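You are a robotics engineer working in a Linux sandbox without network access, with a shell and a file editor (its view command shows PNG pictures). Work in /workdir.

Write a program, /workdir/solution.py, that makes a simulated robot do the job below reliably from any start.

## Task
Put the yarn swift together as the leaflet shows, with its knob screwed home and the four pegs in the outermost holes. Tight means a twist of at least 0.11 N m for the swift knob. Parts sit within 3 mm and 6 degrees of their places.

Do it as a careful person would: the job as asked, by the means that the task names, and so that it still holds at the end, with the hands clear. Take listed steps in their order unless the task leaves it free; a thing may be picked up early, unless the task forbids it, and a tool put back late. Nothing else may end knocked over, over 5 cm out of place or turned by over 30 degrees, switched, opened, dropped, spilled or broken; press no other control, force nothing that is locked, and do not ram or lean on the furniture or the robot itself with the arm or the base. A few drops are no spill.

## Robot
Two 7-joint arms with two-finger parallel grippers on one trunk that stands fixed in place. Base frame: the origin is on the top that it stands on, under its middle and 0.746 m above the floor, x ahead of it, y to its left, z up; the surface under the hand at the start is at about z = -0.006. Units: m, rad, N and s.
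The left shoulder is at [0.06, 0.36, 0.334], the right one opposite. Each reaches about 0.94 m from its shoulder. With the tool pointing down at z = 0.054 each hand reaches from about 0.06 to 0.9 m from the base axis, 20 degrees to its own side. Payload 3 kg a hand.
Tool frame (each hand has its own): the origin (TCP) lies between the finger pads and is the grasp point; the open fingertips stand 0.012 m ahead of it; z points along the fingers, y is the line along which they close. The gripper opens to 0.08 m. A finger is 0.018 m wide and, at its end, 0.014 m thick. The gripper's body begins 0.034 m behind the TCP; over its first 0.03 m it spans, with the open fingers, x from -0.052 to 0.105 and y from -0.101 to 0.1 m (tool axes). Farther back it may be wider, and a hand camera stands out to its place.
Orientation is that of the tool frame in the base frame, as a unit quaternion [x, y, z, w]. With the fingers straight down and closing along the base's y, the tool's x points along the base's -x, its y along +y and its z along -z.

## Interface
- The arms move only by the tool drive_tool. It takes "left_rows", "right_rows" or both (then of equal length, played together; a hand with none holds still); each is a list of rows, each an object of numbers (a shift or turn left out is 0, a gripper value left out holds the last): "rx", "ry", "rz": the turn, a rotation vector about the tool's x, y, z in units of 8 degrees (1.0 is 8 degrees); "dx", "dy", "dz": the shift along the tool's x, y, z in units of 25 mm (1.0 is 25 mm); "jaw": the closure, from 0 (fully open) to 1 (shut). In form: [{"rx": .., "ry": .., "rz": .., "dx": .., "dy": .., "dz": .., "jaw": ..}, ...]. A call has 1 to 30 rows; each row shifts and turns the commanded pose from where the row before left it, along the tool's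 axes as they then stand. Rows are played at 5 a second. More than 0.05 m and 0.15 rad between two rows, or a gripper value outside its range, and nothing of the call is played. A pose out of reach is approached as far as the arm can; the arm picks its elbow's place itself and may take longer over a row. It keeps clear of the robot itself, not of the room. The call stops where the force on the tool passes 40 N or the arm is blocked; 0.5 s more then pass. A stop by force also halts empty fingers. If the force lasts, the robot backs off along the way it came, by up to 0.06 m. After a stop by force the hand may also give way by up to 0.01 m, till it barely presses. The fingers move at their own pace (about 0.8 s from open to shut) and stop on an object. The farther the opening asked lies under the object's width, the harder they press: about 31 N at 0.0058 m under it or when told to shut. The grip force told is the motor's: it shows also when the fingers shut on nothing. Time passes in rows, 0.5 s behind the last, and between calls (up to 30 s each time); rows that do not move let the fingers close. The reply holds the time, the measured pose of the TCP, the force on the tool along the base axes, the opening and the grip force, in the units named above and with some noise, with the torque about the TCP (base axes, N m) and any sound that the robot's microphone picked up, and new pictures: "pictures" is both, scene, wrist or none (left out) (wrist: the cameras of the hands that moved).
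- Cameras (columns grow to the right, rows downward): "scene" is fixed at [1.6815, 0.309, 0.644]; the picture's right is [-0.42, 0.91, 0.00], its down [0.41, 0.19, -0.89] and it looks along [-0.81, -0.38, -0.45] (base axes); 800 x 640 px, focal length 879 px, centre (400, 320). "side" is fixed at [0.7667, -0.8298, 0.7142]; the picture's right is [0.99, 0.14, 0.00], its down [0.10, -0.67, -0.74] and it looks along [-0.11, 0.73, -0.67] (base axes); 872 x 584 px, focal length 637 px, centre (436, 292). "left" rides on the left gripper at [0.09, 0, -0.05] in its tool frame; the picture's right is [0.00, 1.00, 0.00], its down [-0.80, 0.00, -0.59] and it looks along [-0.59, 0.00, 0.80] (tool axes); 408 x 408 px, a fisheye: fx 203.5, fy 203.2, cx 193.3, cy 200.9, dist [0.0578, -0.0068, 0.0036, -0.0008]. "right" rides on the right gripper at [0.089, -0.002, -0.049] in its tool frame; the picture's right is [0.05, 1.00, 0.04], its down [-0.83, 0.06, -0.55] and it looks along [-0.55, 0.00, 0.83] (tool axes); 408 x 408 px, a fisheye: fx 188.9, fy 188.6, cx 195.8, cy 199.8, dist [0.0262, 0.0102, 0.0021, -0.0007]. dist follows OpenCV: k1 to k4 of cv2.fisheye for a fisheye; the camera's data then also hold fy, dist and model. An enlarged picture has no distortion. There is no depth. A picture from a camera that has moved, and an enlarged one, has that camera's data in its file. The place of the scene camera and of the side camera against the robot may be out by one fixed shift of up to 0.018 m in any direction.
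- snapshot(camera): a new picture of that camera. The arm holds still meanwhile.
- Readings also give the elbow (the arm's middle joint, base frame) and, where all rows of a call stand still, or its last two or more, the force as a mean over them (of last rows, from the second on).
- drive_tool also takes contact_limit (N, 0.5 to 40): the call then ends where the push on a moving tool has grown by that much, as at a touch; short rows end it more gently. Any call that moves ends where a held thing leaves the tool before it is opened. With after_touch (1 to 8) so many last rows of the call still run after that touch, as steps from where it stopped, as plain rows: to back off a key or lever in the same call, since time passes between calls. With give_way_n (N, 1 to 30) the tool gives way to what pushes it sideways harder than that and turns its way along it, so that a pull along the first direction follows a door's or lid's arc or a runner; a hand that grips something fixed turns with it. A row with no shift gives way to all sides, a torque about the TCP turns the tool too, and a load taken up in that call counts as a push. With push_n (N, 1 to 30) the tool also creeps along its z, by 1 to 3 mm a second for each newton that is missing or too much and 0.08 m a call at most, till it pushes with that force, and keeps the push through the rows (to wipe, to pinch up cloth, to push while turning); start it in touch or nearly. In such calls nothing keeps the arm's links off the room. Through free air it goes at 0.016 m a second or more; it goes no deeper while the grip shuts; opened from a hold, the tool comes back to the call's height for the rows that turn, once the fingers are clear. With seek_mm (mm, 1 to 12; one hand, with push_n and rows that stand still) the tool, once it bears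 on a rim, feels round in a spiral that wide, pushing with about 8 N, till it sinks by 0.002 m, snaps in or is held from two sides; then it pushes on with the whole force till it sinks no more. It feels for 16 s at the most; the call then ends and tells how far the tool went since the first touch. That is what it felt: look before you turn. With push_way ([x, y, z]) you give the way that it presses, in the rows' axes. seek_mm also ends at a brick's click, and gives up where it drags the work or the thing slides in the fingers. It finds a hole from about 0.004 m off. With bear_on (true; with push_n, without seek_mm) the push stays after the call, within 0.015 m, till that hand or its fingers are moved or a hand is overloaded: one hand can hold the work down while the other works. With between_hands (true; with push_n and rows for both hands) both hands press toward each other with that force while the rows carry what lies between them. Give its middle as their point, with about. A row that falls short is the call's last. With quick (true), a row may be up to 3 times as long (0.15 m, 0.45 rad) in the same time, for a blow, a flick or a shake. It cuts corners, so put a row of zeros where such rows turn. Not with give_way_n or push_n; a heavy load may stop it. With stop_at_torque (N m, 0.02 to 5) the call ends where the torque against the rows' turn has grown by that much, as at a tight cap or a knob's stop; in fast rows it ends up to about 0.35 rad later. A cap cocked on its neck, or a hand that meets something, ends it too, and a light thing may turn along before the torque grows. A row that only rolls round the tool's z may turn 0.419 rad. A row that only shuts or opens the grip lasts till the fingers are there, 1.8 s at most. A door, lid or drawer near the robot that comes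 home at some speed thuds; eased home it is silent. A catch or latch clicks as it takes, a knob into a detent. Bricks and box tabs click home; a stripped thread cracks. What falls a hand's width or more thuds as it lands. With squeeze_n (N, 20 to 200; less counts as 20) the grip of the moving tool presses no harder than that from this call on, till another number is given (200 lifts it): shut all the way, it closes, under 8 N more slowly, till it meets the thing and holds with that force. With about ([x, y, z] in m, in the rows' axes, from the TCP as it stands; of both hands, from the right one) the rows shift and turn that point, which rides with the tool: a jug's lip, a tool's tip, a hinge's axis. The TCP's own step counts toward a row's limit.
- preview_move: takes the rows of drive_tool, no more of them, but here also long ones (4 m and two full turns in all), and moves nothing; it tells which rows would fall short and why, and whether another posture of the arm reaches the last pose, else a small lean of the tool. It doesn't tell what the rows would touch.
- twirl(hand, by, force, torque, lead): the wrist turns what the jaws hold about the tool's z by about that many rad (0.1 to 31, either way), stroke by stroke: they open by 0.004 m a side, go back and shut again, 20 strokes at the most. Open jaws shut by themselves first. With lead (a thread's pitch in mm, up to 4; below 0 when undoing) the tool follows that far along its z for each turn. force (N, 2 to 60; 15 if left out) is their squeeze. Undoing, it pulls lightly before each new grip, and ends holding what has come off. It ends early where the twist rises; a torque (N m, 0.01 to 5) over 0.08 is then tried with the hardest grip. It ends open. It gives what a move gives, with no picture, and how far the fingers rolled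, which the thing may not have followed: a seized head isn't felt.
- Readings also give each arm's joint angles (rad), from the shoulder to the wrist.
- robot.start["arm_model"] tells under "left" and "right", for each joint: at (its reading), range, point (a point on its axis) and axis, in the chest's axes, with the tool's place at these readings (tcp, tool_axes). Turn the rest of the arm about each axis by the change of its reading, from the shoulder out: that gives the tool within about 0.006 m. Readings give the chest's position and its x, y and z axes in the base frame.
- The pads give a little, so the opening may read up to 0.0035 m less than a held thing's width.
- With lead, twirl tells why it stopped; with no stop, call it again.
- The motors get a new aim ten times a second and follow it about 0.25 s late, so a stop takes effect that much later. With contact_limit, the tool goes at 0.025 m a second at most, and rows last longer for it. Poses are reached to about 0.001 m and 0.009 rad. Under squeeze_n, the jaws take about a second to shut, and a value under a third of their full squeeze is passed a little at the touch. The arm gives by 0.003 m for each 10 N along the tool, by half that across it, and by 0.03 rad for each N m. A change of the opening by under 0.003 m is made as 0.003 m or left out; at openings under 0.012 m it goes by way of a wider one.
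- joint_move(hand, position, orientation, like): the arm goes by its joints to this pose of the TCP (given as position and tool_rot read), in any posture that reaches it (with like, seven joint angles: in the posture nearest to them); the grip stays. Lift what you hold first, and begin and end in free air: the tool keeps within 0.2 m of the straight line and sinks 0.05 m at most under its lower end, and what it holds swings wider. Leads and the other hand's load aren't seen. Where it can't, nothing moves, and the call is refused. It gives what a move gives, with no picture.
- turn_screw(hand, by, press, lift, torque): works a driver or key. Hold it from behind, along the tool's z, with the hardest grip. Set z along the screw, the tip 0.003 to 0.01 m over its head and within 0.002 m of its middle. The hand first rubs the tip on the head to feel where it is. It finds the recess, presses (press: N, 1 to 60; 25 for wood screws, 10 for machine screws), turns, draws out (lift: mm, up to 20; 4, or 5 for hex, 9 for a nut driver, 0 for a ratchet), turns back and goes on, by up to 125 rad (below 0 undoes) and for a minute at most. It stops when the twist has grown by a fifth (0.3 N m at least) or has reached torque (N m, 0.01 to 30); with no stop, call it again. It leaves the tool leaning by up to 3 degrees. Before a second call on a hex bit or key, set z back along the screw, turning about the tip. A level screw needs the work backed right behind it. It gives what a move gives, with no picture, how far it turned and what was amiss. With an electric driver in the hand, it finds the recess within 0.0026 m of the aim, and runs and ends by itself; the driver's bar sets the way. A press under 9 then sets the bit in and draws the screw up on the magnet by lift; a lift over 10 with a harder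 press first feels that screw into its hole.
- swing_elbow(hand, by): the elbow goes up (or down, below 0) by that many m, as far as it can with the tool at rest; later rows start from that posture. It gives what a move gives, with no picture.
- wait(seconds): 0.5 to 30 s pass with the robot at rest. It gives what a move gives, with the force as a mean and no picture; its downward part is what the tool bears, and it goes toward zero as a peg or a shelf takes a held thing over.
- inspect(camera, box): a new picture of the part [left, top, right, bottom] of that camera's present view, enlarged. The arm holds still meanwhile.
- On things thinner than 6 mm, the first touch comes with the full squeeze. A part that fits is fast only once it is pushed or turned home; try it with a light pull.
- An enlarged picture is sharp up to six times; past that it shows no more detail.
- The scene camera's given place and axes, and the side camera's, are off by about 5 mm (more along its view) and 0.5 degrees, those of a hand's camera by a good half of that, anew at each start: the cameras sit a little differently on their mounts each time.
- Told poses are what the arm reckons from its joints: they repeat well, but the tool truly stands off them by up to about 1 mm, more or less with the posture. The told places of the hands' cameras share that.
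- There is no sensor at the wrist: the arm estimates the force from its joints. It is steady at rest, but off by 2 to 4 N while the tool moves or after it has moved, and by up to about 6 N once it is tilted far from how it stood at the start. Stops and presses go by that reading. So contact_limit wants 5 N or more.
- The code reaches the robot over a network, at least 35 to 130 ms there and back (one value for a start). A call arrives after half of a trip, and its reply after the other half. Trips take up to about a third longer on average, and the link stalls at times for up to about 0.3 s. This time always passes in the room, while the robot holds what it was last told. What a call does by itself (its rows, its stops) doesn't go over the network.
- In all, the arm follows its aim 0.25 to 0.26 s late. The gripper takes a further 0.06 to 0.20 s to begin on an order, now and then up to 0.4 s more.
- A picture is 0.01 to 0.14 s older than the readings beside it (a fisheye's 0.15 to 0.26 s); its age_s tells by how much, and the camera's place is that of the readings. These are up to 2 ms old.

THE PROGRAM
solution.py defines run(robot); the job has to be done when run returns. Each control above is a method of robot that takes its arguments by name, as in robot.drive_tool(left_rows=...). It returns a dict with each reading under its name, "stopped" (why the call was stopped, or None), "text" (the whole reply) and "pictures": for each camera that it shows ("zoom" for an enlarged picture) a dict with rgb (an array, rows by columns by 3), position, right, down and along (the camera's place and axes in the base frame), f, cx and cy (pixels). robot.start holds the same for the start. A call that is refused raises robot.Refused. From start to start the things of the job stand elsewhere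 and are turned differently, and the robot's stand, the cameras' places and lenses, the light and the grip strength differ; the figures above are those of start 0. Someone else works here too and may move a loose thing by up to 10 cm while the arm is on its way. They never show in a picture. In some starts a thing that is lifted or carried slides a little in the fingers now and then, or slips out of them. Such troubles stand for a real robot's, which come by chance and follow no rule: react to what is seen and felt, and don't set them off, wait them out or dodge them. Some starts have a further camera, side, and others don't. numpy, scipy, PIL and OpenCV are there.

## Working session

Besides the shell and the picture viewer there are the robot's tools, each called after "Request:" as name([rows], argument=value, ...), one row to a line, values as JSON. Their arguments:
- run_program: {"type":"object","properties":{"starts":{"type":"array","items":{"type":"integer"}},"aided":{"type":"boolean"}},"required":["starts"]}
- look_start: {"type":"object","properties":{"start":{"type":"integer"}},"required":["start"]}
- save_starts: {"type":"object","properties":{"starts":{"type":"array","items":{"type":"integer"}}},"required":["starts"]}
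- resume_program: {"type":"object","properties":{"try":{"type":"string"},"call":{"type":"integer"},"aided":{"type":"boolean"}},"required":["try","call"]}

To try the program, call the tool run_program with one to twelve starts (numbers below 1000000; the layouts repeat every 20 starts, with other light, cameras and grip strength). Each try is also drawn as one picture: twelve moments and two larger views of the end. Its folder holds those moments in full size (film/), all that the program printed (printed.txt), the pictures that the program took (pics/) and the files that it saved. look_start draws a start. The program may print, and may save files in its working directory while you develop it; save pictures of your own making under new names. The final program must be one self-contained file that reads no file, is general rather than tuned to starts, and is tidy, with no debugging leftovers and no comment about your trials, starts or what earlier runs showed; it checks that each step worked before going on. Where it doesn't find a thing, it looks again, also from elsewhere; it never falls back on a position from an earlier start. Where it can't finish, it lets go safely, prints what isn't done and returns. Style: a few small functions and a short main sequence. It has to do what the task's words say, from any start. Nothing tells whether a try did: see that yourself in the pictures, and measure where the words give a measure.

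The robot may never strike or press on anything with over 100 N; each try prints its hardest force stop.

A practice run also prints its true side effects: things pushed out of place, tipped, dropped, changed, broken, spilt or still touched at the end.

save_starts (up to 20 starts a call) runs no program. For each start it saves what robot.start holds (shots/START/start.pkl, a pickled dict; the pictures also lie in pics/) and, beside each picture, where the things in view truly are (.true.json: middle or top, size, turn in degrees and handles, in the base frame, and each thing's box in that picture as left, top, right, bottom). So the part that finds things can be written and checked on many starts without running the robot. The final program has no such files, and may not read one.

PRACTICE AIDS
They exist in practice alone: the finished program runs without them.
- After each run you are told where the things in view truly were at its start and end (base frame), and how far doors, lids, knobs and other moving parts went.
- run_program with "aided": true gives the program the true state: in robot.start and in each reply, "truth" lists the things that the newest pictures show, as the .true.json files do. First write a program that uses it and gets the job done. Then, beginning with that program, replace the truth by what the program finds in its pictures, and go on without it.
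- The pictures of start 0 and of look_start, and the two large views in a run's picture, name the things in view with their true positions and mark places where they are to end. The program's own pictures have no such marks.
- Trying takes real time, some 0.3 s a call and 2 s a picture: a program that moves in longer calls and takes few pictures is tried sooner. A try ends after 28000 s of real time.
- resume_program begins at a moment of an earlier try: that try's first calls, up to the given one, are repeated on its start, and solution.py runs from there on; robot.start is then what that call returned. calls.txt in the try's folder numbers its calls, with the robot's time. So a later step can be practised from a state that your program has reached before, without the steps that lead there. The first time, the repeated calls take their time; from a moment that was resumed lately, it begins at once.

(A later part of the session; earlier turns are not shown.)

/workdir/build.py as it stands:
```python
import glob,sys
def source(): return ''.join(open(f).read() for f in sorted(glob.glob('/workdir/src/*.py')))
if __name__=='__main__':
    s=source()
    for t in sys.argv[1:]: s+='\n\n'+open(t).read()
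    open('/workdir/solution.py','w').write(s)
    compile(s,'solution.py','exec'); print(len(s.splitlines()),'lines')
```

Request:
run_program(starts=[918,920,922,925,926,929,930,932,935,936,937,939])

```text
start 918: the program ran to its end; ended at 1089 s after 655 calls; force stops 0; side effects: none; picture: runs/062_start918/film.png
truly, at the start (base frame, m): cross foot middle [0.439, -0.126, 0.014], turned 7.0 degrees; turned spacer middle [0.668, -0.276, 0.024], turned -145.0 degrees; swift arm middle [0.727, -0.359, 0.005], turned 40.0 degrees; swift arm middle [0.85, -0.097, 0.013], turned -124.0 degrees; nylon ring middle [0.439, -0.477, 0.008], turned 168.0 degrees; skein peg middle [0.693, 0.025, 0.053], turned 57.0 degrees; skein peg middle [0.723, 0.055, 0.053], turned 29.0 degrees; skein peg middle [0.753, 0.086, 0.053], turned -72.0 degrees; skein peg middle [0.783, 0.116, 0.053], turned 93.0 degrees; swift knob middle [0.74, -0.105, 0.015], turned -1.0 degrees; spindle foot middle [0.614, -0.164, 0.053], turned 45.0 degrees; green project board middle [0.637, -0.187, 0.009], turned 45.0 degrees; yarn swift leaflet middle [0.297, 0.009, 0.13], turned 45.0 degrees
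truly, at the end (base frame, m): cross foot middle [0.614, -0.162, 0.016], turned 134.0 degrees; turned spacer middle [0.614, -0.162, 0.046], turned -100.0 degrees; swift arm middle [0.615, -0.162, 0.074], turned 44.0 degrees; swift arm middle [0.614, -0.162, 0.074], turned -46.0 degrees; nylon ring middle [0.614, -0.162, 0.086], turned 165.0 degrees; skein peg middle [0.513, -0.261, 0.114], turned -81.0 degrees; skein peg middle [0.713, -0.265, 0.114], turned 44.0 degrees; skein peg middle [0.516, -0.059, 0.114], turned 122.0 degrees; skein peg middle [0.718, -0.063, 0.114], turned 92.0 degrees; swift knob middle [0.614, -0.162, 0.102], turned -44.0 degrees; teal t-shirt middle [0.507, 0.478, 0.025], its own corners (two of the hem, then the upper outer ends) [[0.539, 0.42, -0.001], [0.58, 0.503, -0.001], [0.577, 0.543, -0.002], [0.48, 0.388, -0.002]], the middle of its top edge [0.451, 0.563, -0.001], 20% lying open

start 920: the program ran to its end; ended at 1445 s after 820 calls; force stops 0; side effects: none; picture: runs/062_start920/film.png
truly, at the start (base frame, m): cross foot middle [0.447, -0.185, 0.013], turned -129.0 degrees; turned spacer middle [0.733, -0.275, 0.021], turned -34.0 degrees; swift arm middle [0.564, -0.368, 0.01], turned -124.0 degrees; swift arm middle [0.863, -0.031, 0.01], turned -132.0 degrees; nylon ring middle [0.545, -0.32, 0.005], turned 88.0 degrees; skein peg middle [0.692, 0.08, 0.051], turned -75.0 degrees; skein peg middle [0.721, 0.113, 0.051], turned -178.0 degrees; skein peg middle [0.734, 0.168, 0.049], turned 22.0 degrees; skein peg middle [0.777, 0.18, 0.051], turned 50.0 degrees; swift knob middle [0.846, -0.138, 0.013], turned 166.0 degrees; teal t-shirt middle [0.47, 0.511, 0.021], its own corners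 (two of the hem, then the upper outer ends) [[0.506, 0.457, -0.005], [0.541, 0.542, -0.005], [0.535, 0.582, -0.005], [0.451, 0.42, -0.005]], the middle of its top edge [0.408, 0.592, -0.005], 20% lying open; spindle foot middle [0.627, -0.119, 0.051], turned 50.0 degrees; green project board middle [0.653, -0.141, 0.006], turned 50.0 degrees
truly, at the end (base frame, m): cross foot middle [0.628, -0.12, 0.013], turned -40.0 degrees; turned spacer middle [0.628, -0.12, 0.044], turned 145.0 degrees; swift arm middle [0.628, -0.121, 0.072], turned -132.0 degrees; swift arm middle [0.628, -0.121, 0.072], turned -42.0 degrees; nylon ring middle [0.627, -0.121, 0.085], turned 131.0 degrees; skein peg middle [0.736, -0.218, 0.114], turned -61.0 degrees; skein peg middle [0.519, -0.023, 0.113], turned 165.0 degrees; skein peg middle [0.726, -0.013, 0.113], turned -155.0 degrees; skein peg middle [0.531, -0.229, 0.113], turned 107.0 degrees; swift knob middle [0.628, -0.121, 0.101], turned 56.0 degrees; teal t-shirt middle [0.47, 0.511, 0.021], its own corners (two of the hem, then the upper outer ends) [[0.506, 0.457, -0.005], [0.541, 0.542, -0.005], [0.535, 0.582, -0.005], [0.451, 0.42, -0.005]], the middle of its top edge [0.408, 0.592, -0.005], 20% lying open

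start 922: the program ran to its end; ended at 1085 s after 690 calls; force stops 0; side effects: none; picture: runs/062_start922/film.png
truly, at the start (base frame, m): cross foot middle [0.375, -0.224, 0.018], turned -155.0 degrees; turned spacer middle [0.704, -0.281, 0.027], turned 148.0 degrees; swift arm middle [0.542, -0.37, 0.017], turned 42.0 degrees; swift arm middle [0.86, -0.04, 0.017], turned 55.0 degrees; nylon ring middle [0.42, -0.385, 0.012], turned 129.0 degrees; skein peg middle [0.66, 0.085, 0.056], turned -150.0 degrees; skein peg middle [0.705, 0.101, 0.058], turned -151.0 degrees; skein peg middle [0.732, 0.136, 0.058], turned 30.0 degrees; skein peg middle [0.759, 0.171, 0.058], turned 7.0 degrees; swift knob middle [0.745, -0.03, 0.019], turned -53.0 degrees; yarn swift leaflet middle [0.285, -0.009, 0.133], turned 56.0 degrees; spindle foot middle [0.623, -0.137, 0.057], turned 53.0 degrees; green project board middle [0.65, -0.157, 0.013], turned 53.0 degrees
truly, at the end (base frame, m): cross foot middle [0.62, -0.136, 0.02], turned -37.0 degrees; turned spacer middle [0.62, -0.136, 0.051], turned -48.0 degrees; swift arm middle [0.62, -0.136, 0.079], turned 51.0 degrees; swift arm middle [0.62, -0.136, 0.079], turned -39.0 degrees; nylon ring middle [0.62, -0.136, 0.092], turned 141.0 degrees; skein peg middle [0.734, -0.228, 0.121], turned -138.0 degrees; skein peg middle [0.712, -0.021, 0.121], turned -151.0 degrees; skein peg middle [0.506, -0.044, 0.121], turned 27.0 degrees; skein peg middle [0.529, -0.25, 0.121], turned 34.0 degrees; swift knob middle [0.62, -0.136, 0.108], turned -142.0 degrees; teal t-shirt middle [0.434, 0.484, 0.028], its own corners (two of the hem, then the upper outer ends) [[0.473, 0.432, 0.002],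 [0.503, 0.519, 0.002], [0.495, 0.558, 0.001], [0.42, 0.392, 0.001]], the middle of its top edge [0.367, 0.561, 0.002], 20% lying open

start 925: the program ran to its end; ended at 1201 s after 708 calls; force stops 0; side effects: none; picture: runs/062_start925/film.png
truly, at the start (base frame, m): cross foot middle [0.508, -0.013, 0.01], turned -171.0 degrees; turned spacer middle [0.584, -0.399, 0.019], turned -175.0 degrees; swift arm middle [0.572, -0.318, 0.008], turned -129.0 degrees; swift arm middle [0.838, 0.015, 0.008], turned -129.0 degrees; nylon ring middle [0.431, -0.362, 0.003], turned 114.0 degrees; skein peg middle [0.689, 0.128, 0.05], turned 7.0 degrees; skein peg middle [0.699, 0.182, 0.048], turned 3.0 degrees; skein peg middle [0.744, 0.198, 0.05], turned -152.0 degrees; skein peg middle [0.75, 0.244, 0.048], turned 26.0 degrees; swift knob middle [0.812, 0.067, 0.01], turned 118.0 degrees; teal t-shirt middle [0.451, 0.546, 0.019], its own corners (two of the hem, then the upper outer ends) [[0.489, 0.493, -0.007], [0.521, 0.579, -0.007], [0.514, 0.619, -0.008], [0.435, 0.454, -0.008]], the middle of its top edge [0.386, 0.624, -0.007], 20% lying open; spindle foot middle [0.628, -0.078, 0.049], turned 52.0 degrees; green project board middle [0.656, -0.1, 0.004], turned 52.0 degrees
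truly, at the end (base frame, m): cross foot middle [0.628, -0.076, 0.011], turned -40.0 degrees; turned spacer middle [0.627, -0.076, 0.043], turned 1.0 degrees; swift arm middle [0.627, -0.077, 0.072], turned -130.0 degrees; swift arm middle [0.627, -0.077, 0.071], turned -40.0 degrees; nylon ring middle [0.627, -0.077, 0.084], turned 82.0 degrees; skein peg middle [0.742, -0.172, 0.114], turned 20.0 degrees; skein peg middle [0.723, 0.038, 0.114], turned -13.0 degrees; skein peg middle [0.512, 0.019, 0.114], turned -153.0 degrees; skein peg middle [0.532, -0.191, 0.114], turned 24.0 degrees; swift knob middle [0.628, -0.076, 0.101], turned 33.0 degrees; teal t-shirt middle [0.451, 0.546, 0.019], its own corners (two of the hem, then the upper outer ends) [[0.489, 0.493, -0.007], [0.521, 0.579, -0.007], [0.514, 0.619, -0.008], [0.435, 0.454, -0.008]], the middle of its top edge [0.386, 0.624, -0.007], 20% lying open

start 926: the program ran to its end; ended at 1008 s after 627 calls; force stops 0; side effects: none; picture: runs/062_start926/film.png
truly, at the start (base frame, m): cross foot middle [0.428, -0.229, 0.011], turned -146.0 degrees; turned spacer middle [0.448, -0.483, 0.019], turned -96.0 degrees; swift arm middle [0.685, -0.37, 0.008], turned -127.0 degrees; swift arm middle [0.868, -0.079, 0.008], turned -123.0 degrees; nylon ring middle [0.423, -0.427, 0.003], turned 166.0 degrees; skein peg middle [0.698, 0.036, 0.049], turned -38.0 degrees; skein peg middle [0.726, 0.069, 0.049], turned 70.0 degrees; skein peg middle [0.754, 0.103, 0.049], turned -129.0 degrees; skein peg middle [0.782, 0.136, 0.049], turned 28.0 degrees; swift knob middle [0.773, -0.048, 0.01], turned -50.0 degrees; spindle foot middle [0.632, -0.163, 0.049], turned 50.0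 degrees; yarn swift leaflet middle [0.307, -0.01, 0.124], turned 61.0 degrees; green project board middle [0.658, -0.185, 0.004], turned 50.0 degrees
truly, at the end (base frame, m): cross foot middle [0.633, -0.163, 0.011], turned -41.0 degrees; turned spacer middle [0.633, -0.163, 0.042], turned -77.0 degrees; swift arm middle [0.632, -0.164, 0.07], turned -133.0 degrees; swift arm middle [0.632, -0.163, 0.07], turned -43.0 degrees; nylon ring middle [0.632, -0.164, 0.083], turned -162.0 degrees; skein peg middle [0.738, -0.263, 0.112], turned -41.0 degrees; skein peg middle [0.732, -0.058, 0.111], turned 81.0 degrees; skein peg middle [0.526, -0.063, 0.112], turned -127.0 degrees; skein peg middle [0.532, -0.27, 0.111], turned 55.0 degrees; swift knob middle [0.633, -0.163, 0.099], turned 49.0 degrees; teal t-shirt middle [0.475, 0.466, 0.019], its own corners (two of the hem, then the upper outer ends) [[0.511, 0.412, -0.007], [0.545, 0.497, -0.007], [0.539, 0.538, -0.007], [0.455, 0.375, -0.007]], the middle of its top edge [0.412, 0.547, -0.007], 20% lying open

start 929: the program ran to its end; ended at 1097 s after 649 calls; force stops 0; side effects: none; picture: runs/062_start929/film.png
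truly, at the start (base frame, m): cross foot middle [0.329, -0.195, 0.008], turned -152.0 degrees; turned spacer middle [0.42, -0.341, 0.019], turned -160.0 degrees; swift arm middle [0.639, -0.324, 0.008], turned -125.0 degrees; swift arm middle [0.841, -0.007, 0.008], turned -135.0 degrees; nylon ring middle [0.447, -0.38, 0.004], turned 4.0 degrees; skein peg middle [0.68, 0.09, 0.048], turned -137.0 degrees; skein peg middle [0.708, 0.122, 0.048], turned -107.0 degrees; skein peg middle [0.736, 0.154, 0.048], turned -26.0 degrees; skein peg middle [0.747, 0.203, 0.046], turned -84.0 degrees; swift knob middle [0.731, -0.044, 0.011], turned -12.0 degrees; spindle foot middle [0.612, -0.101, 0.047], turned 49.0 degrees; green project board middle [0.637, -0.123, 0.004], turned 49.0 degrees; yarn swift leaflet middle [0.334, 0.103, 0.125], turned 48.0 degrees
truly, at the end (base frame, m): cross foot middle [0.614, -0.103, 0.011], turned -44.0 degrees; turned spacer middle [0.614, -0.103, 0.041], turned 11.0 degrees; swift arm middle [0.615, -0.103, 0.069], turned -136.0 degrees; swift arm middle [0.615, -0.103, 0.069], turned -46.0 degrees; nylon ring middle [0.614, -0.103, 0.081], turned 44.0 degrees; skein peg middle [0.713, -0.205, 0.109], turned -129.0 degrees; skein peg middle [0.717, -0.005, 0.108], turned -111.0 degrees; skein peg middle [0.517, -0.001, 0.108], turned -32.0 degrees; skein peg middle [0.513, -0.201, 0.108], turned -83.0 degrees; swift knob middle [0.614, -0.103, 0.097], turned 98.0 degrees; teal t-shirt middle [0.468, 0.533, 0.02], its own corners (two of the hem, then the upper outer ends) [[0.504, 0.478, -0.006], [0.54, 0.562, -0.006], [0.535, 0.603, -0.007], [0.447, 0.443, -0.007]], the middle of its top edge [0.407, 0.615, -0.006], 20%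 lying open

start 930: the program ran to its end; ended at 1141 s after 723 calls; force stops 0; side effects: none; picture: runs/062_start930/film.png
truly, at the start (base frame, m): cross foot middle [0.357, -0.241, 0.011], turned -158.0 degrees; turned spacer middle [0.502, -0.378, 0.02], turned 91.0 degrees; swift arm middle [0.659, -0.325, 0.01], turned 46.0 degrees; swift arm middle [0.839, -0.064, 0.01], turned -135.0 degrees; nylon ring middle [0.429, -0.454, 0.005], turned 31.0 degrees; skein peg middle [0.694, 0.05, 0.05], turned 47.0 degrees; skein peg middle [0.723, 0.082, 0.05], turned 48.0 degrees; skein peg middle [0.751, 0.114, 0.05], turned 61.0 degrees; skein peg middle [0.78, 0.146, 0.05], turned 55.0 degrees; swift knob middle [0.748, 0.002, 0.012], turned -117.0 degrees; yarn swift leaflet middle [0.339, 0.033, 0.126], turned 47.0 degrees; spindle foot middle [0.624, -0.142, 0.049], turned 48.0 degrees; green project board middle [0.649, -0.164, 0.006], turned 48.0 degrees
truly, at the end (base frame, m): cross foot middle [0.625, -0.144, 0.013], turned -40.0 degrees; turned spacer middle [0.625, -0.144, 0.043], turned 128.0 degrees; swift arm middle [0.626, -0.145, 0.07], turned 51.0 degrees; swift arm middle [0.626, -0.145, 0.07], turned -41.0 degrees; nylon ring middle [0.625, -0.145, 0.083], turned 113.0 degrees; skein peg middle [0.535, -0.254, 0.111], turned -86.0 degrees; skein peg middle [0.733, -0.238, 0.111], turned 65.0 degrees; skein peg middle [0.518, -0.051, 0.111], turned 85.0 degrees; skein peg middle [0.716, -0.034, 0.111], turned 47.0 degrees; swift knob middle [0.625, -0.144, 0.099], turned -9.0 degrees; teal t-shirt middle [0.486, 0.493, 0.021], its own corners (two of the hem, then the upper outer ends) [[0.52, 0.438,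 -0.005], [0.557, 0.522, -0.005], [0.553, 0.562, -0.005], [0.464, 0.403, -0.005]], the middle of its top edge [0.425, 0.575, -0.005], 20% lying open

start 932: the program ran to its end; ended at 983 s after 608 calls; force stops 0; side effects: none; picture: runs/062_start932/film.png
truly, at the start (base frame, m): cross foot middle [0.412, -0.13, 0.014], turned -176.0 degrees; turned spacer middle [0.407, -0.374, 0.023], turned 135.0 degrees; swift arm middle [0.562, -0.369, 0.013], turned -129.0 degrees; swift arm middle [0.858, -0.03, 0.013], turned -124.0 degrees; nylon ring middle [0.622, -0.407, 0.005], turned 77.0 degrees; skein peg middle [0.68, 0.071, 0.053], turned -142.0 degrees; skein peg middle [0.708, 0.103, 0.053], turned 49.0 degrees; skein peg middle [0.736, 0.135, 0.053], turned -114.0 degrees; skein peg middle [0.742, 0.176, 0.051], turned -174.0 degrees; swift knob middle [0.755, -0.037, 0.015], turned 55.0 degrees; yarn swift leaflet middle [0.285, 0.03, 0.129], turned 49.0 degrees; spindle foot middle [0.612, -0.122, 0.052], turned 49.0 degrees; green project board middle [0.637, -0.144, 0.009], turned 49.0 degrees
truly, at the end (base frame, m): cross foot middle [0.611, -0.124, 0.016], turned -42.0 degrees; turned spacer middle [0.611, -0.124, 0.046], turned -93.0 degrees; swift arm middle [0.611, -0.124, 0.074], turned -134.0 degrees; swift arm middle [0.61, -0.124, 0.074], turned -44.0 degrees; nylon ring middle [0.611, -0.124, 0.086], turned -105.0 degrees; skein peg middle [0.713, -0.222, 0.114], turned -128.0 degrees; skein peg middle [0.709, -0.022, 0.114], turned 44.0 degrees; skein peg middle [0.508, -0.025, 0.114], turned -117.0 degrees; skein peg middle [0.511, -0.226, 0.114], turned -161.0 degrees; swift knob middle [0.611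, -0.124, 0.102], turned 50.0 degrees; teal t-shirt middle [0.466, 0.511, 0.025], its own corners (two of the hem, then the upper outer ends) [[0.501, 0.456, -0.002], [0.537, 0.541, -0.002], [0.532, 0.581, -0.002], [0.445, 0.42, -0.002]], the middle of its top edge [0.405, 0.593, -0.001], 20% lying open

start 935: the program ran to its end; ended at 1121 s after 680 calls; force stops 0; side effects: none; picture: runs/062_start935/film.png
truly, at the start (base frame, m): cross foot middle [0.467, -0.126, 0.018], turned -138.0 degrees; turned spacer middle [0.693, -0.286, 0.026], turned -14.0 degrees; swift arm middle [0.619, -0.289, 0.015], turned -126.0 degrees; swift arm middle [0.827, 0.033, 0.015], turned 49.0 degrees; nylon ring middle [0.469, -0.28, 0.01], turned 1.0 degrees; skein peg middle [0.662, 0.143, 0.056], turned 140.0 degrees; skein peg middle [0.685, 0.18, 0.056], turned 107.0 degrees; skein peg middle [0.681, 0.224, 0.054], turned -108.0 degrees; skein peg middle [0.707, 0.26, 0.054], turned 131.0 degrees; swift knob middle [0.806, -0.086, 0.017], turned 12.0 degrees; yarn swift leaflet middle [0.303, 0.052, 0.131], turned 61.0 degrees; spindle foot middle [0.626, -0.063, 0.055], turned 58.0 degrees; green project board middle [0.655, -0.081, 0.011], turned 58.0 degrees
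truly, at the end (base frame, m): cross foot middle [0.628, -0.065, 0.018], turned 147.0 degrees; turned spacer middle [0.628, -0.065, 0.049], turned 164.0 degrees; swift arm middle [0.628, -0.066, 0.077], turned -124.0 degrees; swift arm middle [0.628, -0.066, 0.077], turned 146.0 degrees; nylon ring middle [0.628, -0.066, 0.09], turned -72.0 degrees; skein peg middle [0.748, -0.148, 0.118], turned 137.0 degrees; skein peg middle [0.508, 0.017, 0.118], turned 91.0 degrees; skein peg middle [0.711, 0.054, 0.118], turned -109.0 degrees; skein peg middle [0.546, -0.186, 0.118], turned 159.0 degrees; swift knob middle [0.628, -0.065, 0.106], turned -123.0 degrees; teal t-shirt middle [0.38, 0.538, 0.026], its own corners (two of the hem, then the upper outer ends) [[0.424, 0.489, 0.0], [0.445, 0.579, 0.0], [0.434, 0.617, 0.0], [0.374, 0.445, 0.0]], the middle of its top edge [0.306, 0.608, 0.0], 20% lying open

start 936: the program ran to its end; ended at 1105 s after 585 calls; force stops 0; side effects: none; picture: runs/062_start936/film.png
truly, at the start (base frame, m): cross foot middle [0.458, -0.211, 0.013], turned 97.0 degrees; turned spacer middle [0.421, -0.449, 0.021], turned -137.0 degrees; swift arm middle [0.66, -0.297, 0.01], turned -148.0 degrees; swift arm middle [0.845, -0.06, 0.01], turned 49.0 degrees; nylon ring middle [0.429, -0.366, 0.006], turned -58.0 degrees; skein peg middle [0.68, 0.06, 0.05], turned 140.0 degrees; skein peg middle [0.684, 0.104, 0.048], turned -96.0 degrees; skein peg middle [0.731, 0.13, 0.05], turned 50.0 degrees; skein peg middle [0.756, 0.164, 0.05], turned 54.0 degrees; swift knob middle [0.816, -0.16, 0.013], turned 131.0 degrees; spindle foot middle [0.629, -0.138, 0.05], turned 54.0 degrees; green project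 board middle [0.656, -0.158, 0.007], turned 54.0 degrees; yarn swift leaflet middle [0.306, 0.004, 0.127], turned 56.0 degrees
truly, at the end (base frame, m): cross foot middle [0.629, -0.14, 0.013], turned 143.0 degrees; turned spacer middle [0.63, -0.14, 0.044], turned 131.0 degrees; swift arm middle [0.63, -0.14, 0.071], turned -129.0 degrees; swift arm middle [0.63, -0.14, 0.071], turned 141.0 degrees; nylon ring middle [0.629, -0.14, 0.084], turned -85.0 degrees; skein peg middle [0.741, -0.23, 0.112], turned 109.0 degrees; skein peg middle [0.719, -0.028, 0.112], turned -96.0 degrees; skein peg middle [0.519, -0.051, 0.112], turned 60.0 degrees; skein peg middle [0.541, -0.251, 0.112], turned 97.0 degrees; swift knob middle [0.63, -0.14, 0.1], turned 71.0 degrees; teal t-shirt middle [0.428, 0.48, 0.022], its own corners (two of the hem, then the upper outer ends) [[0.469, 0.428, -0.004], [0.497, 0.515, -0.004], [0.488, 0.555, -0.005], [0.416, 0.388, -0.005]], the middle of its top edge [0.36, 0.556, -0.004], 20% lying open

start 937: the program ran to its end; ended at 1306 s after 762 calls; force stops 0; side effects: none; picture: runs/062_start937/film.png
truly, at the start (base frame, m): cross foot middle [0.306, -0.243, 0.015], turned -130.0 degrees; turned spacer middle [0.726, -0.306, 0.018], turned 16.0 degrees; swift arm middle [0.495, -0.368, 0.016], turned 91.0 degrees; swift arm middle [0.839, -0.042, 0.016], turned -137.0 degrees; nylon ring middle [0.405, -0.296, 0.011], turned -124.0 degrees; skein peg middle [0.689, 0.067, 0.055], turned 7.0 degrees; skein peg middle [0.718, 0.097, 0.055], turned 133.0 degrees; skein peg middle [0.747, 0.127, 0.055], turned -132.0 degrees; skein peg middle [0.776, 0.157, 0.055], turned -125.0 degrees;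 swift knob middle [0.778, -0.233, 0.015], turned 0.0 degrees; yarn swift leaflet middle [0.341, 0.089, 0.132], turned 40.0 degrees; spindle foot middle [0.613, -0.119, 0.054], turned 46.0 degrees; green project board middle [0.637, -0.142, 0.012], turned 46.0 degrees
truly, at the end (base frame, m): cross foot middle [0.612, -0.119, 0.018], turned 136.0 degrees; turned spacer middle [0.611, -0.119, 0.048], turned 16.0 degrees; swift arm middle [0.611, -0.12, 0.075], turned -134.0 degrees; swift arm middle [0.611, -0.119, 0.075], turned 135.0 degrees; nylon ring middle [0.611, -0.12, 0.087], turned -125.0 degrees; skein peg middle [0.711, -0.217, 0.116], turned 20.0 degrees; skein peg middle [0.709, -0.019, 0.115], turned 133.0 degrees; skein peg middle [0.512, -0.021, 0.115], turned -132.0 degrees; skein peg middle [0.514, -0.219, 0.115], turned -80.0 degrees; swift knob middle [0.612, -0.119, 0.103], turned 143.0 degrees; teal t-shirt middle [0.497, 0.521, 0.028], its own corners (two of the hem, then the upper outer ends) [[0.53, 0.464, 0.001], [0.57, 0.547, 0.001], [0.567, 0.587, 0.001], [0.472, 0.431, 0.001]], the middle of its top edge [0.44, 0.605, 0.002], 20% lying open

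start 939: the program ran to its end; ended at 1108 s after 723 calls; force stops 0; side effects: none; picture: runs/062_start939/film.png
truly, at the start (base frame, m): cross foot middle [0.406, -0.18, 0.016], turned 11.0 degrees; turned spacer middle [0.716, -0.324, 0.025], turned -13.0 degrees; swift arm middle [0.323, -0.458, 0.015], turned -100.0 degrees; swift arm middle [0.798, -0.141, 0.015], turned -126.0 degrees; nylon ring middle [0.577, -0.488, 0.007], turned -58.0 degrees; skein peg middle [0.642, -0.029, 0.054], turned -43.0 degrees; skein peg middle [0.672, 0.001, 0.054], turned 155.0 degrees; skein peg middle [0.677, 0.043, 0.052], turned -33.0 degrees; skein peg middle [0.73, 0.062, 0.054], turned -38.0 degrees; swift knob middle [0.69, -0.116, 0.017], turned -30.0 degrees; spindle foot middle [0.566, -0.217, 0.054], turned 46.0 degrees; green project board middle [0.59, -0.239, 0.011], turned 46.0 degrees; yarn swift leaflet middle [0.247, -0.048, 0.132], turned 46.0 degrees
truly, at the end (base frame, m): cross foot middle [0.571, -0.218, 0.018], turned 126.0 degrees; turned spacer middle [0.571, -0.218, 0.048], turned -83.0 degrees; swift arm middle [0.57, -0.219, 0.075], turned 36.0 degrees; swift arm middle [0.57, -0.218, 0.075], turned -54.0 degrees; nylon ring middle [0.57, -0.218, 0.087], turned 111.0 degrees; skein peg middle [0.652, -0.332, 0.115], turned -38.0 degrees; skein peg middle [0.684, -0.137, 0.115], turned 162.0 degrees; skein peg middle [0.488, -0.104, 0.115], turned -59.0 degrees; skein peg middle [0.456, -0.301, 0.115], turned 0.0 degrees; swift knob middle [0.57, -0.218, 0.103], turned -14.0 degrees; teal t-shirt middle [0.45, 0.423, 0.027], its own corners (two of the hem, then the upper outer ends) [[0.483, 0.366,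 0.001], [0.523, 0.449, 0.001], [0.52, 0.49, 0.0], [0.425, 0.333, 0.0]], the middle of its top edge [0.393, 0.507, 0.001], 20% lying open
```

```bash
cd /workdir && python build.py && rm -rf src_063 && cp -r src src_063 && cp solution.py solution_063.py && md5sum solution.py && awk 'length>100' solution.py | wc -l; python -m pyflakes solution.py 2>/dev/null | head; for d in runs/062*; do echo "${d:14} $(grep 'twist_knob' $d/printed.txt | tail -4 | awk '{printf "%s ",$3}') $(grep -h '<< start_thread' $d/printed.txt | cut -d' ' -f3-7)"; done; grep "Looking again" runs/062*/printed.txt | cut -c15-18,48-130 | uniq -c; grep -c "swift is assembled" runs/062*/printed.txt | cut -d: -f2 | tr '\n' ' '
```

```text
2022 lines
bd84e18511641de63ab3135965cae3d1  solution.py
0
918 0.12 0.19 0.19 0.22  right roll -12 -> 134
920 0.24 0.1 0.17 0.21  right roll -11 -> 132
922 0.12 0.09 0.19 0.36  right roll 13 -> 132
925 0.19 0.17 0.24 0.39  left roll -15 -> 136
926 0.12 0.19 0.19 0.22  right roll 14 -> 133
929 0.13 0.19 0.19 0.45  left roll -13 -> 129
930 0.09 0.17 0.17 0.41  right roll -11 -> 132
932 0.14 0.18 0.2 0.34  left roll -15 -> 130
935 0.13 0.13 0.21 0.35  right roll 14 -> 133
936 0.18 0.22 0.16 0.17  right roll 14 -> 132
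937 0.1 0.15 0.2 0.3  right roll -8 -> 130
939 0.17 0.17 0.18 0.4  right roll 15 -> 135
      1 920/ the peg slipped out of the fingers.
      2 920/ no hand can bring the peg to its place.
      1 922/ the upper arm keeps catching.
      1 925/ the fingers met something beside the lower arm.
      1 930/ the ring is not where it was.
      1 937/ the upper arm slipped out of the fingers.
      1 937/ a move was stopped: stopped (left hand): the held thing left the tool; the command
1 1 1 1 1 1 1 1 1 1 1 1 
```

Request:
run_program(starts=[1401,1403,1404,1407,1408,1410,1411,1413,1414,1417,1418,1420])

```text
start 1401: the simulator could not run this start; take another

start 1403: the simulator could not run this start; take another

start 1404: the simulator could not run this start; take another

start 1407: the simulator could not run this start; take another

start 1408: the simulator could not run this start; take another

start 1410: the simulator could not run this start; take another

start 1411: the simulator could not run this start; take another

start 1413: the simulator could not run this start; take another

start 1414: the simulator could not run this start; take another

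start 1417: the simulator could not run this start; take another

start 1418: the simulator could not run this start; take another

start 1420: the simulator could not run this start; take another
```

```bash
cd /workdir; df -h /workdir /tmp | cat; du -sh runs shots; ls runs | tail -4; python -c "
import solution; print('imports', callable(solution.run))"; md5sum solution.py; free -m | head -2; ps aux --sort=-%cpu | head -4 | cut -c1-150
```

```text
Filesystem      Size  Used Avail Use% Mounted on
/dev/vda        252G   15G   67G  18% /
/dev/vda        252G   15G   67G  18% /
13G	runs
311M	shots
063_start1414
063_start1417
063_start1418
063_start1420
imports True
bd84e18511641de63ab3135965cae3d1  solution.py
               total        used        free      shared  buff/cache   available
Mem:            3984         461        3157          13         661        3522
USER       PID %CPU %MEM    VSZ   RSS TTY      STAT START   TIME COMMAND
root     17261  0.8  0.0      0     0 ?        I    17:48   0:40 [kdamond.0]
root         1  0.4  0.3  67676 14948 ?        S<Ll Jan04   8:33 /process_api --firecracker-init --addr 0.0.0.0:2024 --max-ws-buffer-size 32768 --bloc
```

```bash
cd /workdir && for d in runs/063*; do echo "$d: $(ls $d | tr '\n' ' ') $(ls $d/pics 2>/dev/null | wc -l)"; done | head -12
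```

```text
runs/063_start1401: pics printed.txt solution.py  328
runs/063_start1403: pics printed.txt solution.py  308
runs/063_start1404: pics printed.txt solution.py  344
runs/063_start1407: pics printed.txt solution.py  320
runs/063_start1408: pics printed.txt solution.py  306
runs/063_start1410: pics printed.txt solution.py  360
runs/063_start1411: pics printed.txt solution.py  338
runs/063_start1413: pics printed.txt solution.py  322
runs/063_start1414: pics printed.txt solution.py  384
runs/063_start1417: pics printed.txt solution.py  318
runs/063_start1418: pics printed.txt solution.py  320
runs/063_start1420: pics printed.txt solution.py  394
```

Request:
run_program(starts=[1423,1428])

```text
start 1423: the program ran to its end; ended at 1088 s after 648 calls; force stops 0; side effects: none; picture: runs/064_start1423/film.png
truly, at the start (base frame, m): cross foot middle [0.356, -0.204, 0.011], turned 45.0 degrees; turned spacer middle [0.584, -0.349, 0.019], turned 52.0 degrees; swift arm middle [0.504, -0.389, 0.008], turned -112.0 degrees; swift arm middle [0.726, -0.024, 0.008], turned -115.0 degrees; nylon ring middle [0.384, -0.461, 0.003], turned 42.0 degrees; skein peg middle [0.548, 0.077, 0.049], turned 59.0 degrees; skein peg middle [0.57, 0.115, 0.049], turned 7.0 degrees; skein peg middle [0.593, 0.153, 0.049], turned 177.0 degrees; skein peg middle [0.615, 0.191, 0.049], turned -70.0 degrees; swift knob middle [0.61, -0.076, 0.01], turned 109.0 degrees; spindle foot middle [0.515, -0.132, 0.049], turned 59.0 degrees; green project board middle [0.545, -0.149, 0.004], turned 59.0 degrees
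truly, at the end (base frame, m): cross foot middle [0.513, -0.132, 0.011], turned 147.0 degrees; turned spacer middle [0.513, -0.132, 0.042], turned -157.0 degrees; swift arm middle [0.513, -0.133, 0.071], turned -126.0 degrees; swift arm middle [0.513, -0.132, 0.071], turned -36.0 degrees; nylon ring middle [0.512, -0.132, 0.083], turned 173.0 degrees; skein peg middle [0.632, -0.219, 0.112], turned 41.0 degrees; skein peg middle [0.393, -0.046, 0.112], turned 123.0 degrees; skein peg middle [0.599, -0.014, 0.112], turned -158.0 degrees; skein peg middle [0.427, -0.252, 0.112], turned -62.0 degrees; swift knob middle [0.513, -0.132, 0.1], turned -116.0 degrees; teal t-shirt middle [0.258, 0.464, 0.019], its own corners (two of the hem, then the upper outer ends) [[0.302, 0.416, -0.007], [0.322, 0.506, -0.007], [0.31, 0.545, -0.008], [0.253, 0.371, -0.008]], the middle of its top edge [0.183, 0.533, -0.007], 20% lying open
Looking again, as the knob is not where it was.
The swift is assembled, with its knob tight and four pegs in the outer holes.

start 1428: the program ran to its end; ended at 996 s after 589 calls; force stops 0; side effects: none; picture: runs/064_start1428/film.png
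truly, at the start (base frame, m): cross foot middle [0.332, -0.103, 0.012], turned 23.0 degrees; turned spacer middle [0.307, -0.31, 0.02], turned -101.0 degrees; swift arm middle [0.644, -0.207, 0.009], turned -127.0 degrees; swift arm middle [0.776, 0.043, 0.009], turned -136.0 degrees; nylon ring middle [0.508, -0.275, 0.004], turned 47.0 degrees; skein peg middle [0.604, 0.155, 0.051], turned -77.0 degrees; skein peg middle [0.616, 0.209, 0.049], turned 148.0 degrees; skein peg middle [0.662, 0.223, 0.051], turned -139.0 degrees; skein peg middle [0.666, 0.265, 0.049], turned 152.0 degrees; swift knob middle [0.726, 0.082, 0.012], turned 147.0 degrees; yarn swift leaflet middle [0.301, 0.182, 0.125], turned 44.0 degrees; spindle foot middle [0.537, -0.046, 0.05], turned 50.0 degrees; green project board middle [0.563, -0.068, 0.005], turned 50.0 degrees
truly, at the end (base frame, m): cross foot middle [0.537, -0.047, 0.012], turned -41.0 degrees; turned spacer middle [0.537, -0.047, 0.044], turned 18.0 degrees; swift arm middle [0.537, -0.047, 0.072], turned -133.0 degrees; swift arm middle [0.537, -0.047, 0.072], turned -43.0 degrees; nylon ring middle [0.537, -0.047, 0.085], turned -151.0 degrees; skein peg middle [0.437, -0.156, 0.114], turned -93.0 degrees; skein peg middle [0.637, 0.063, 0.114], turned 133.0 degrees; skein peg middle [0.428, 0.053, 0.114], turned -139.0 degrees; skein peg middle [0.646, -0.147, 0.114], turned -179.0 degrees; swift knob middle [0.537, -0.047, 0.102], turned 11.0 degrees; teal t-shirt middle [0.383, 0.584, 0.02], its own corners (two of the hem, then the upper outer ends) [[0.419, 0.53, -0.006], [0.454, 0.615, -0.006], [0.448, 0.655, -0.007], [0.363, 0.493, -0.007]], the middle of its top edge [0.321, 0.665, -0.006], 20% lying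 open
The swift is assembled, with its knob tight and four pegs in the outer holes.
```

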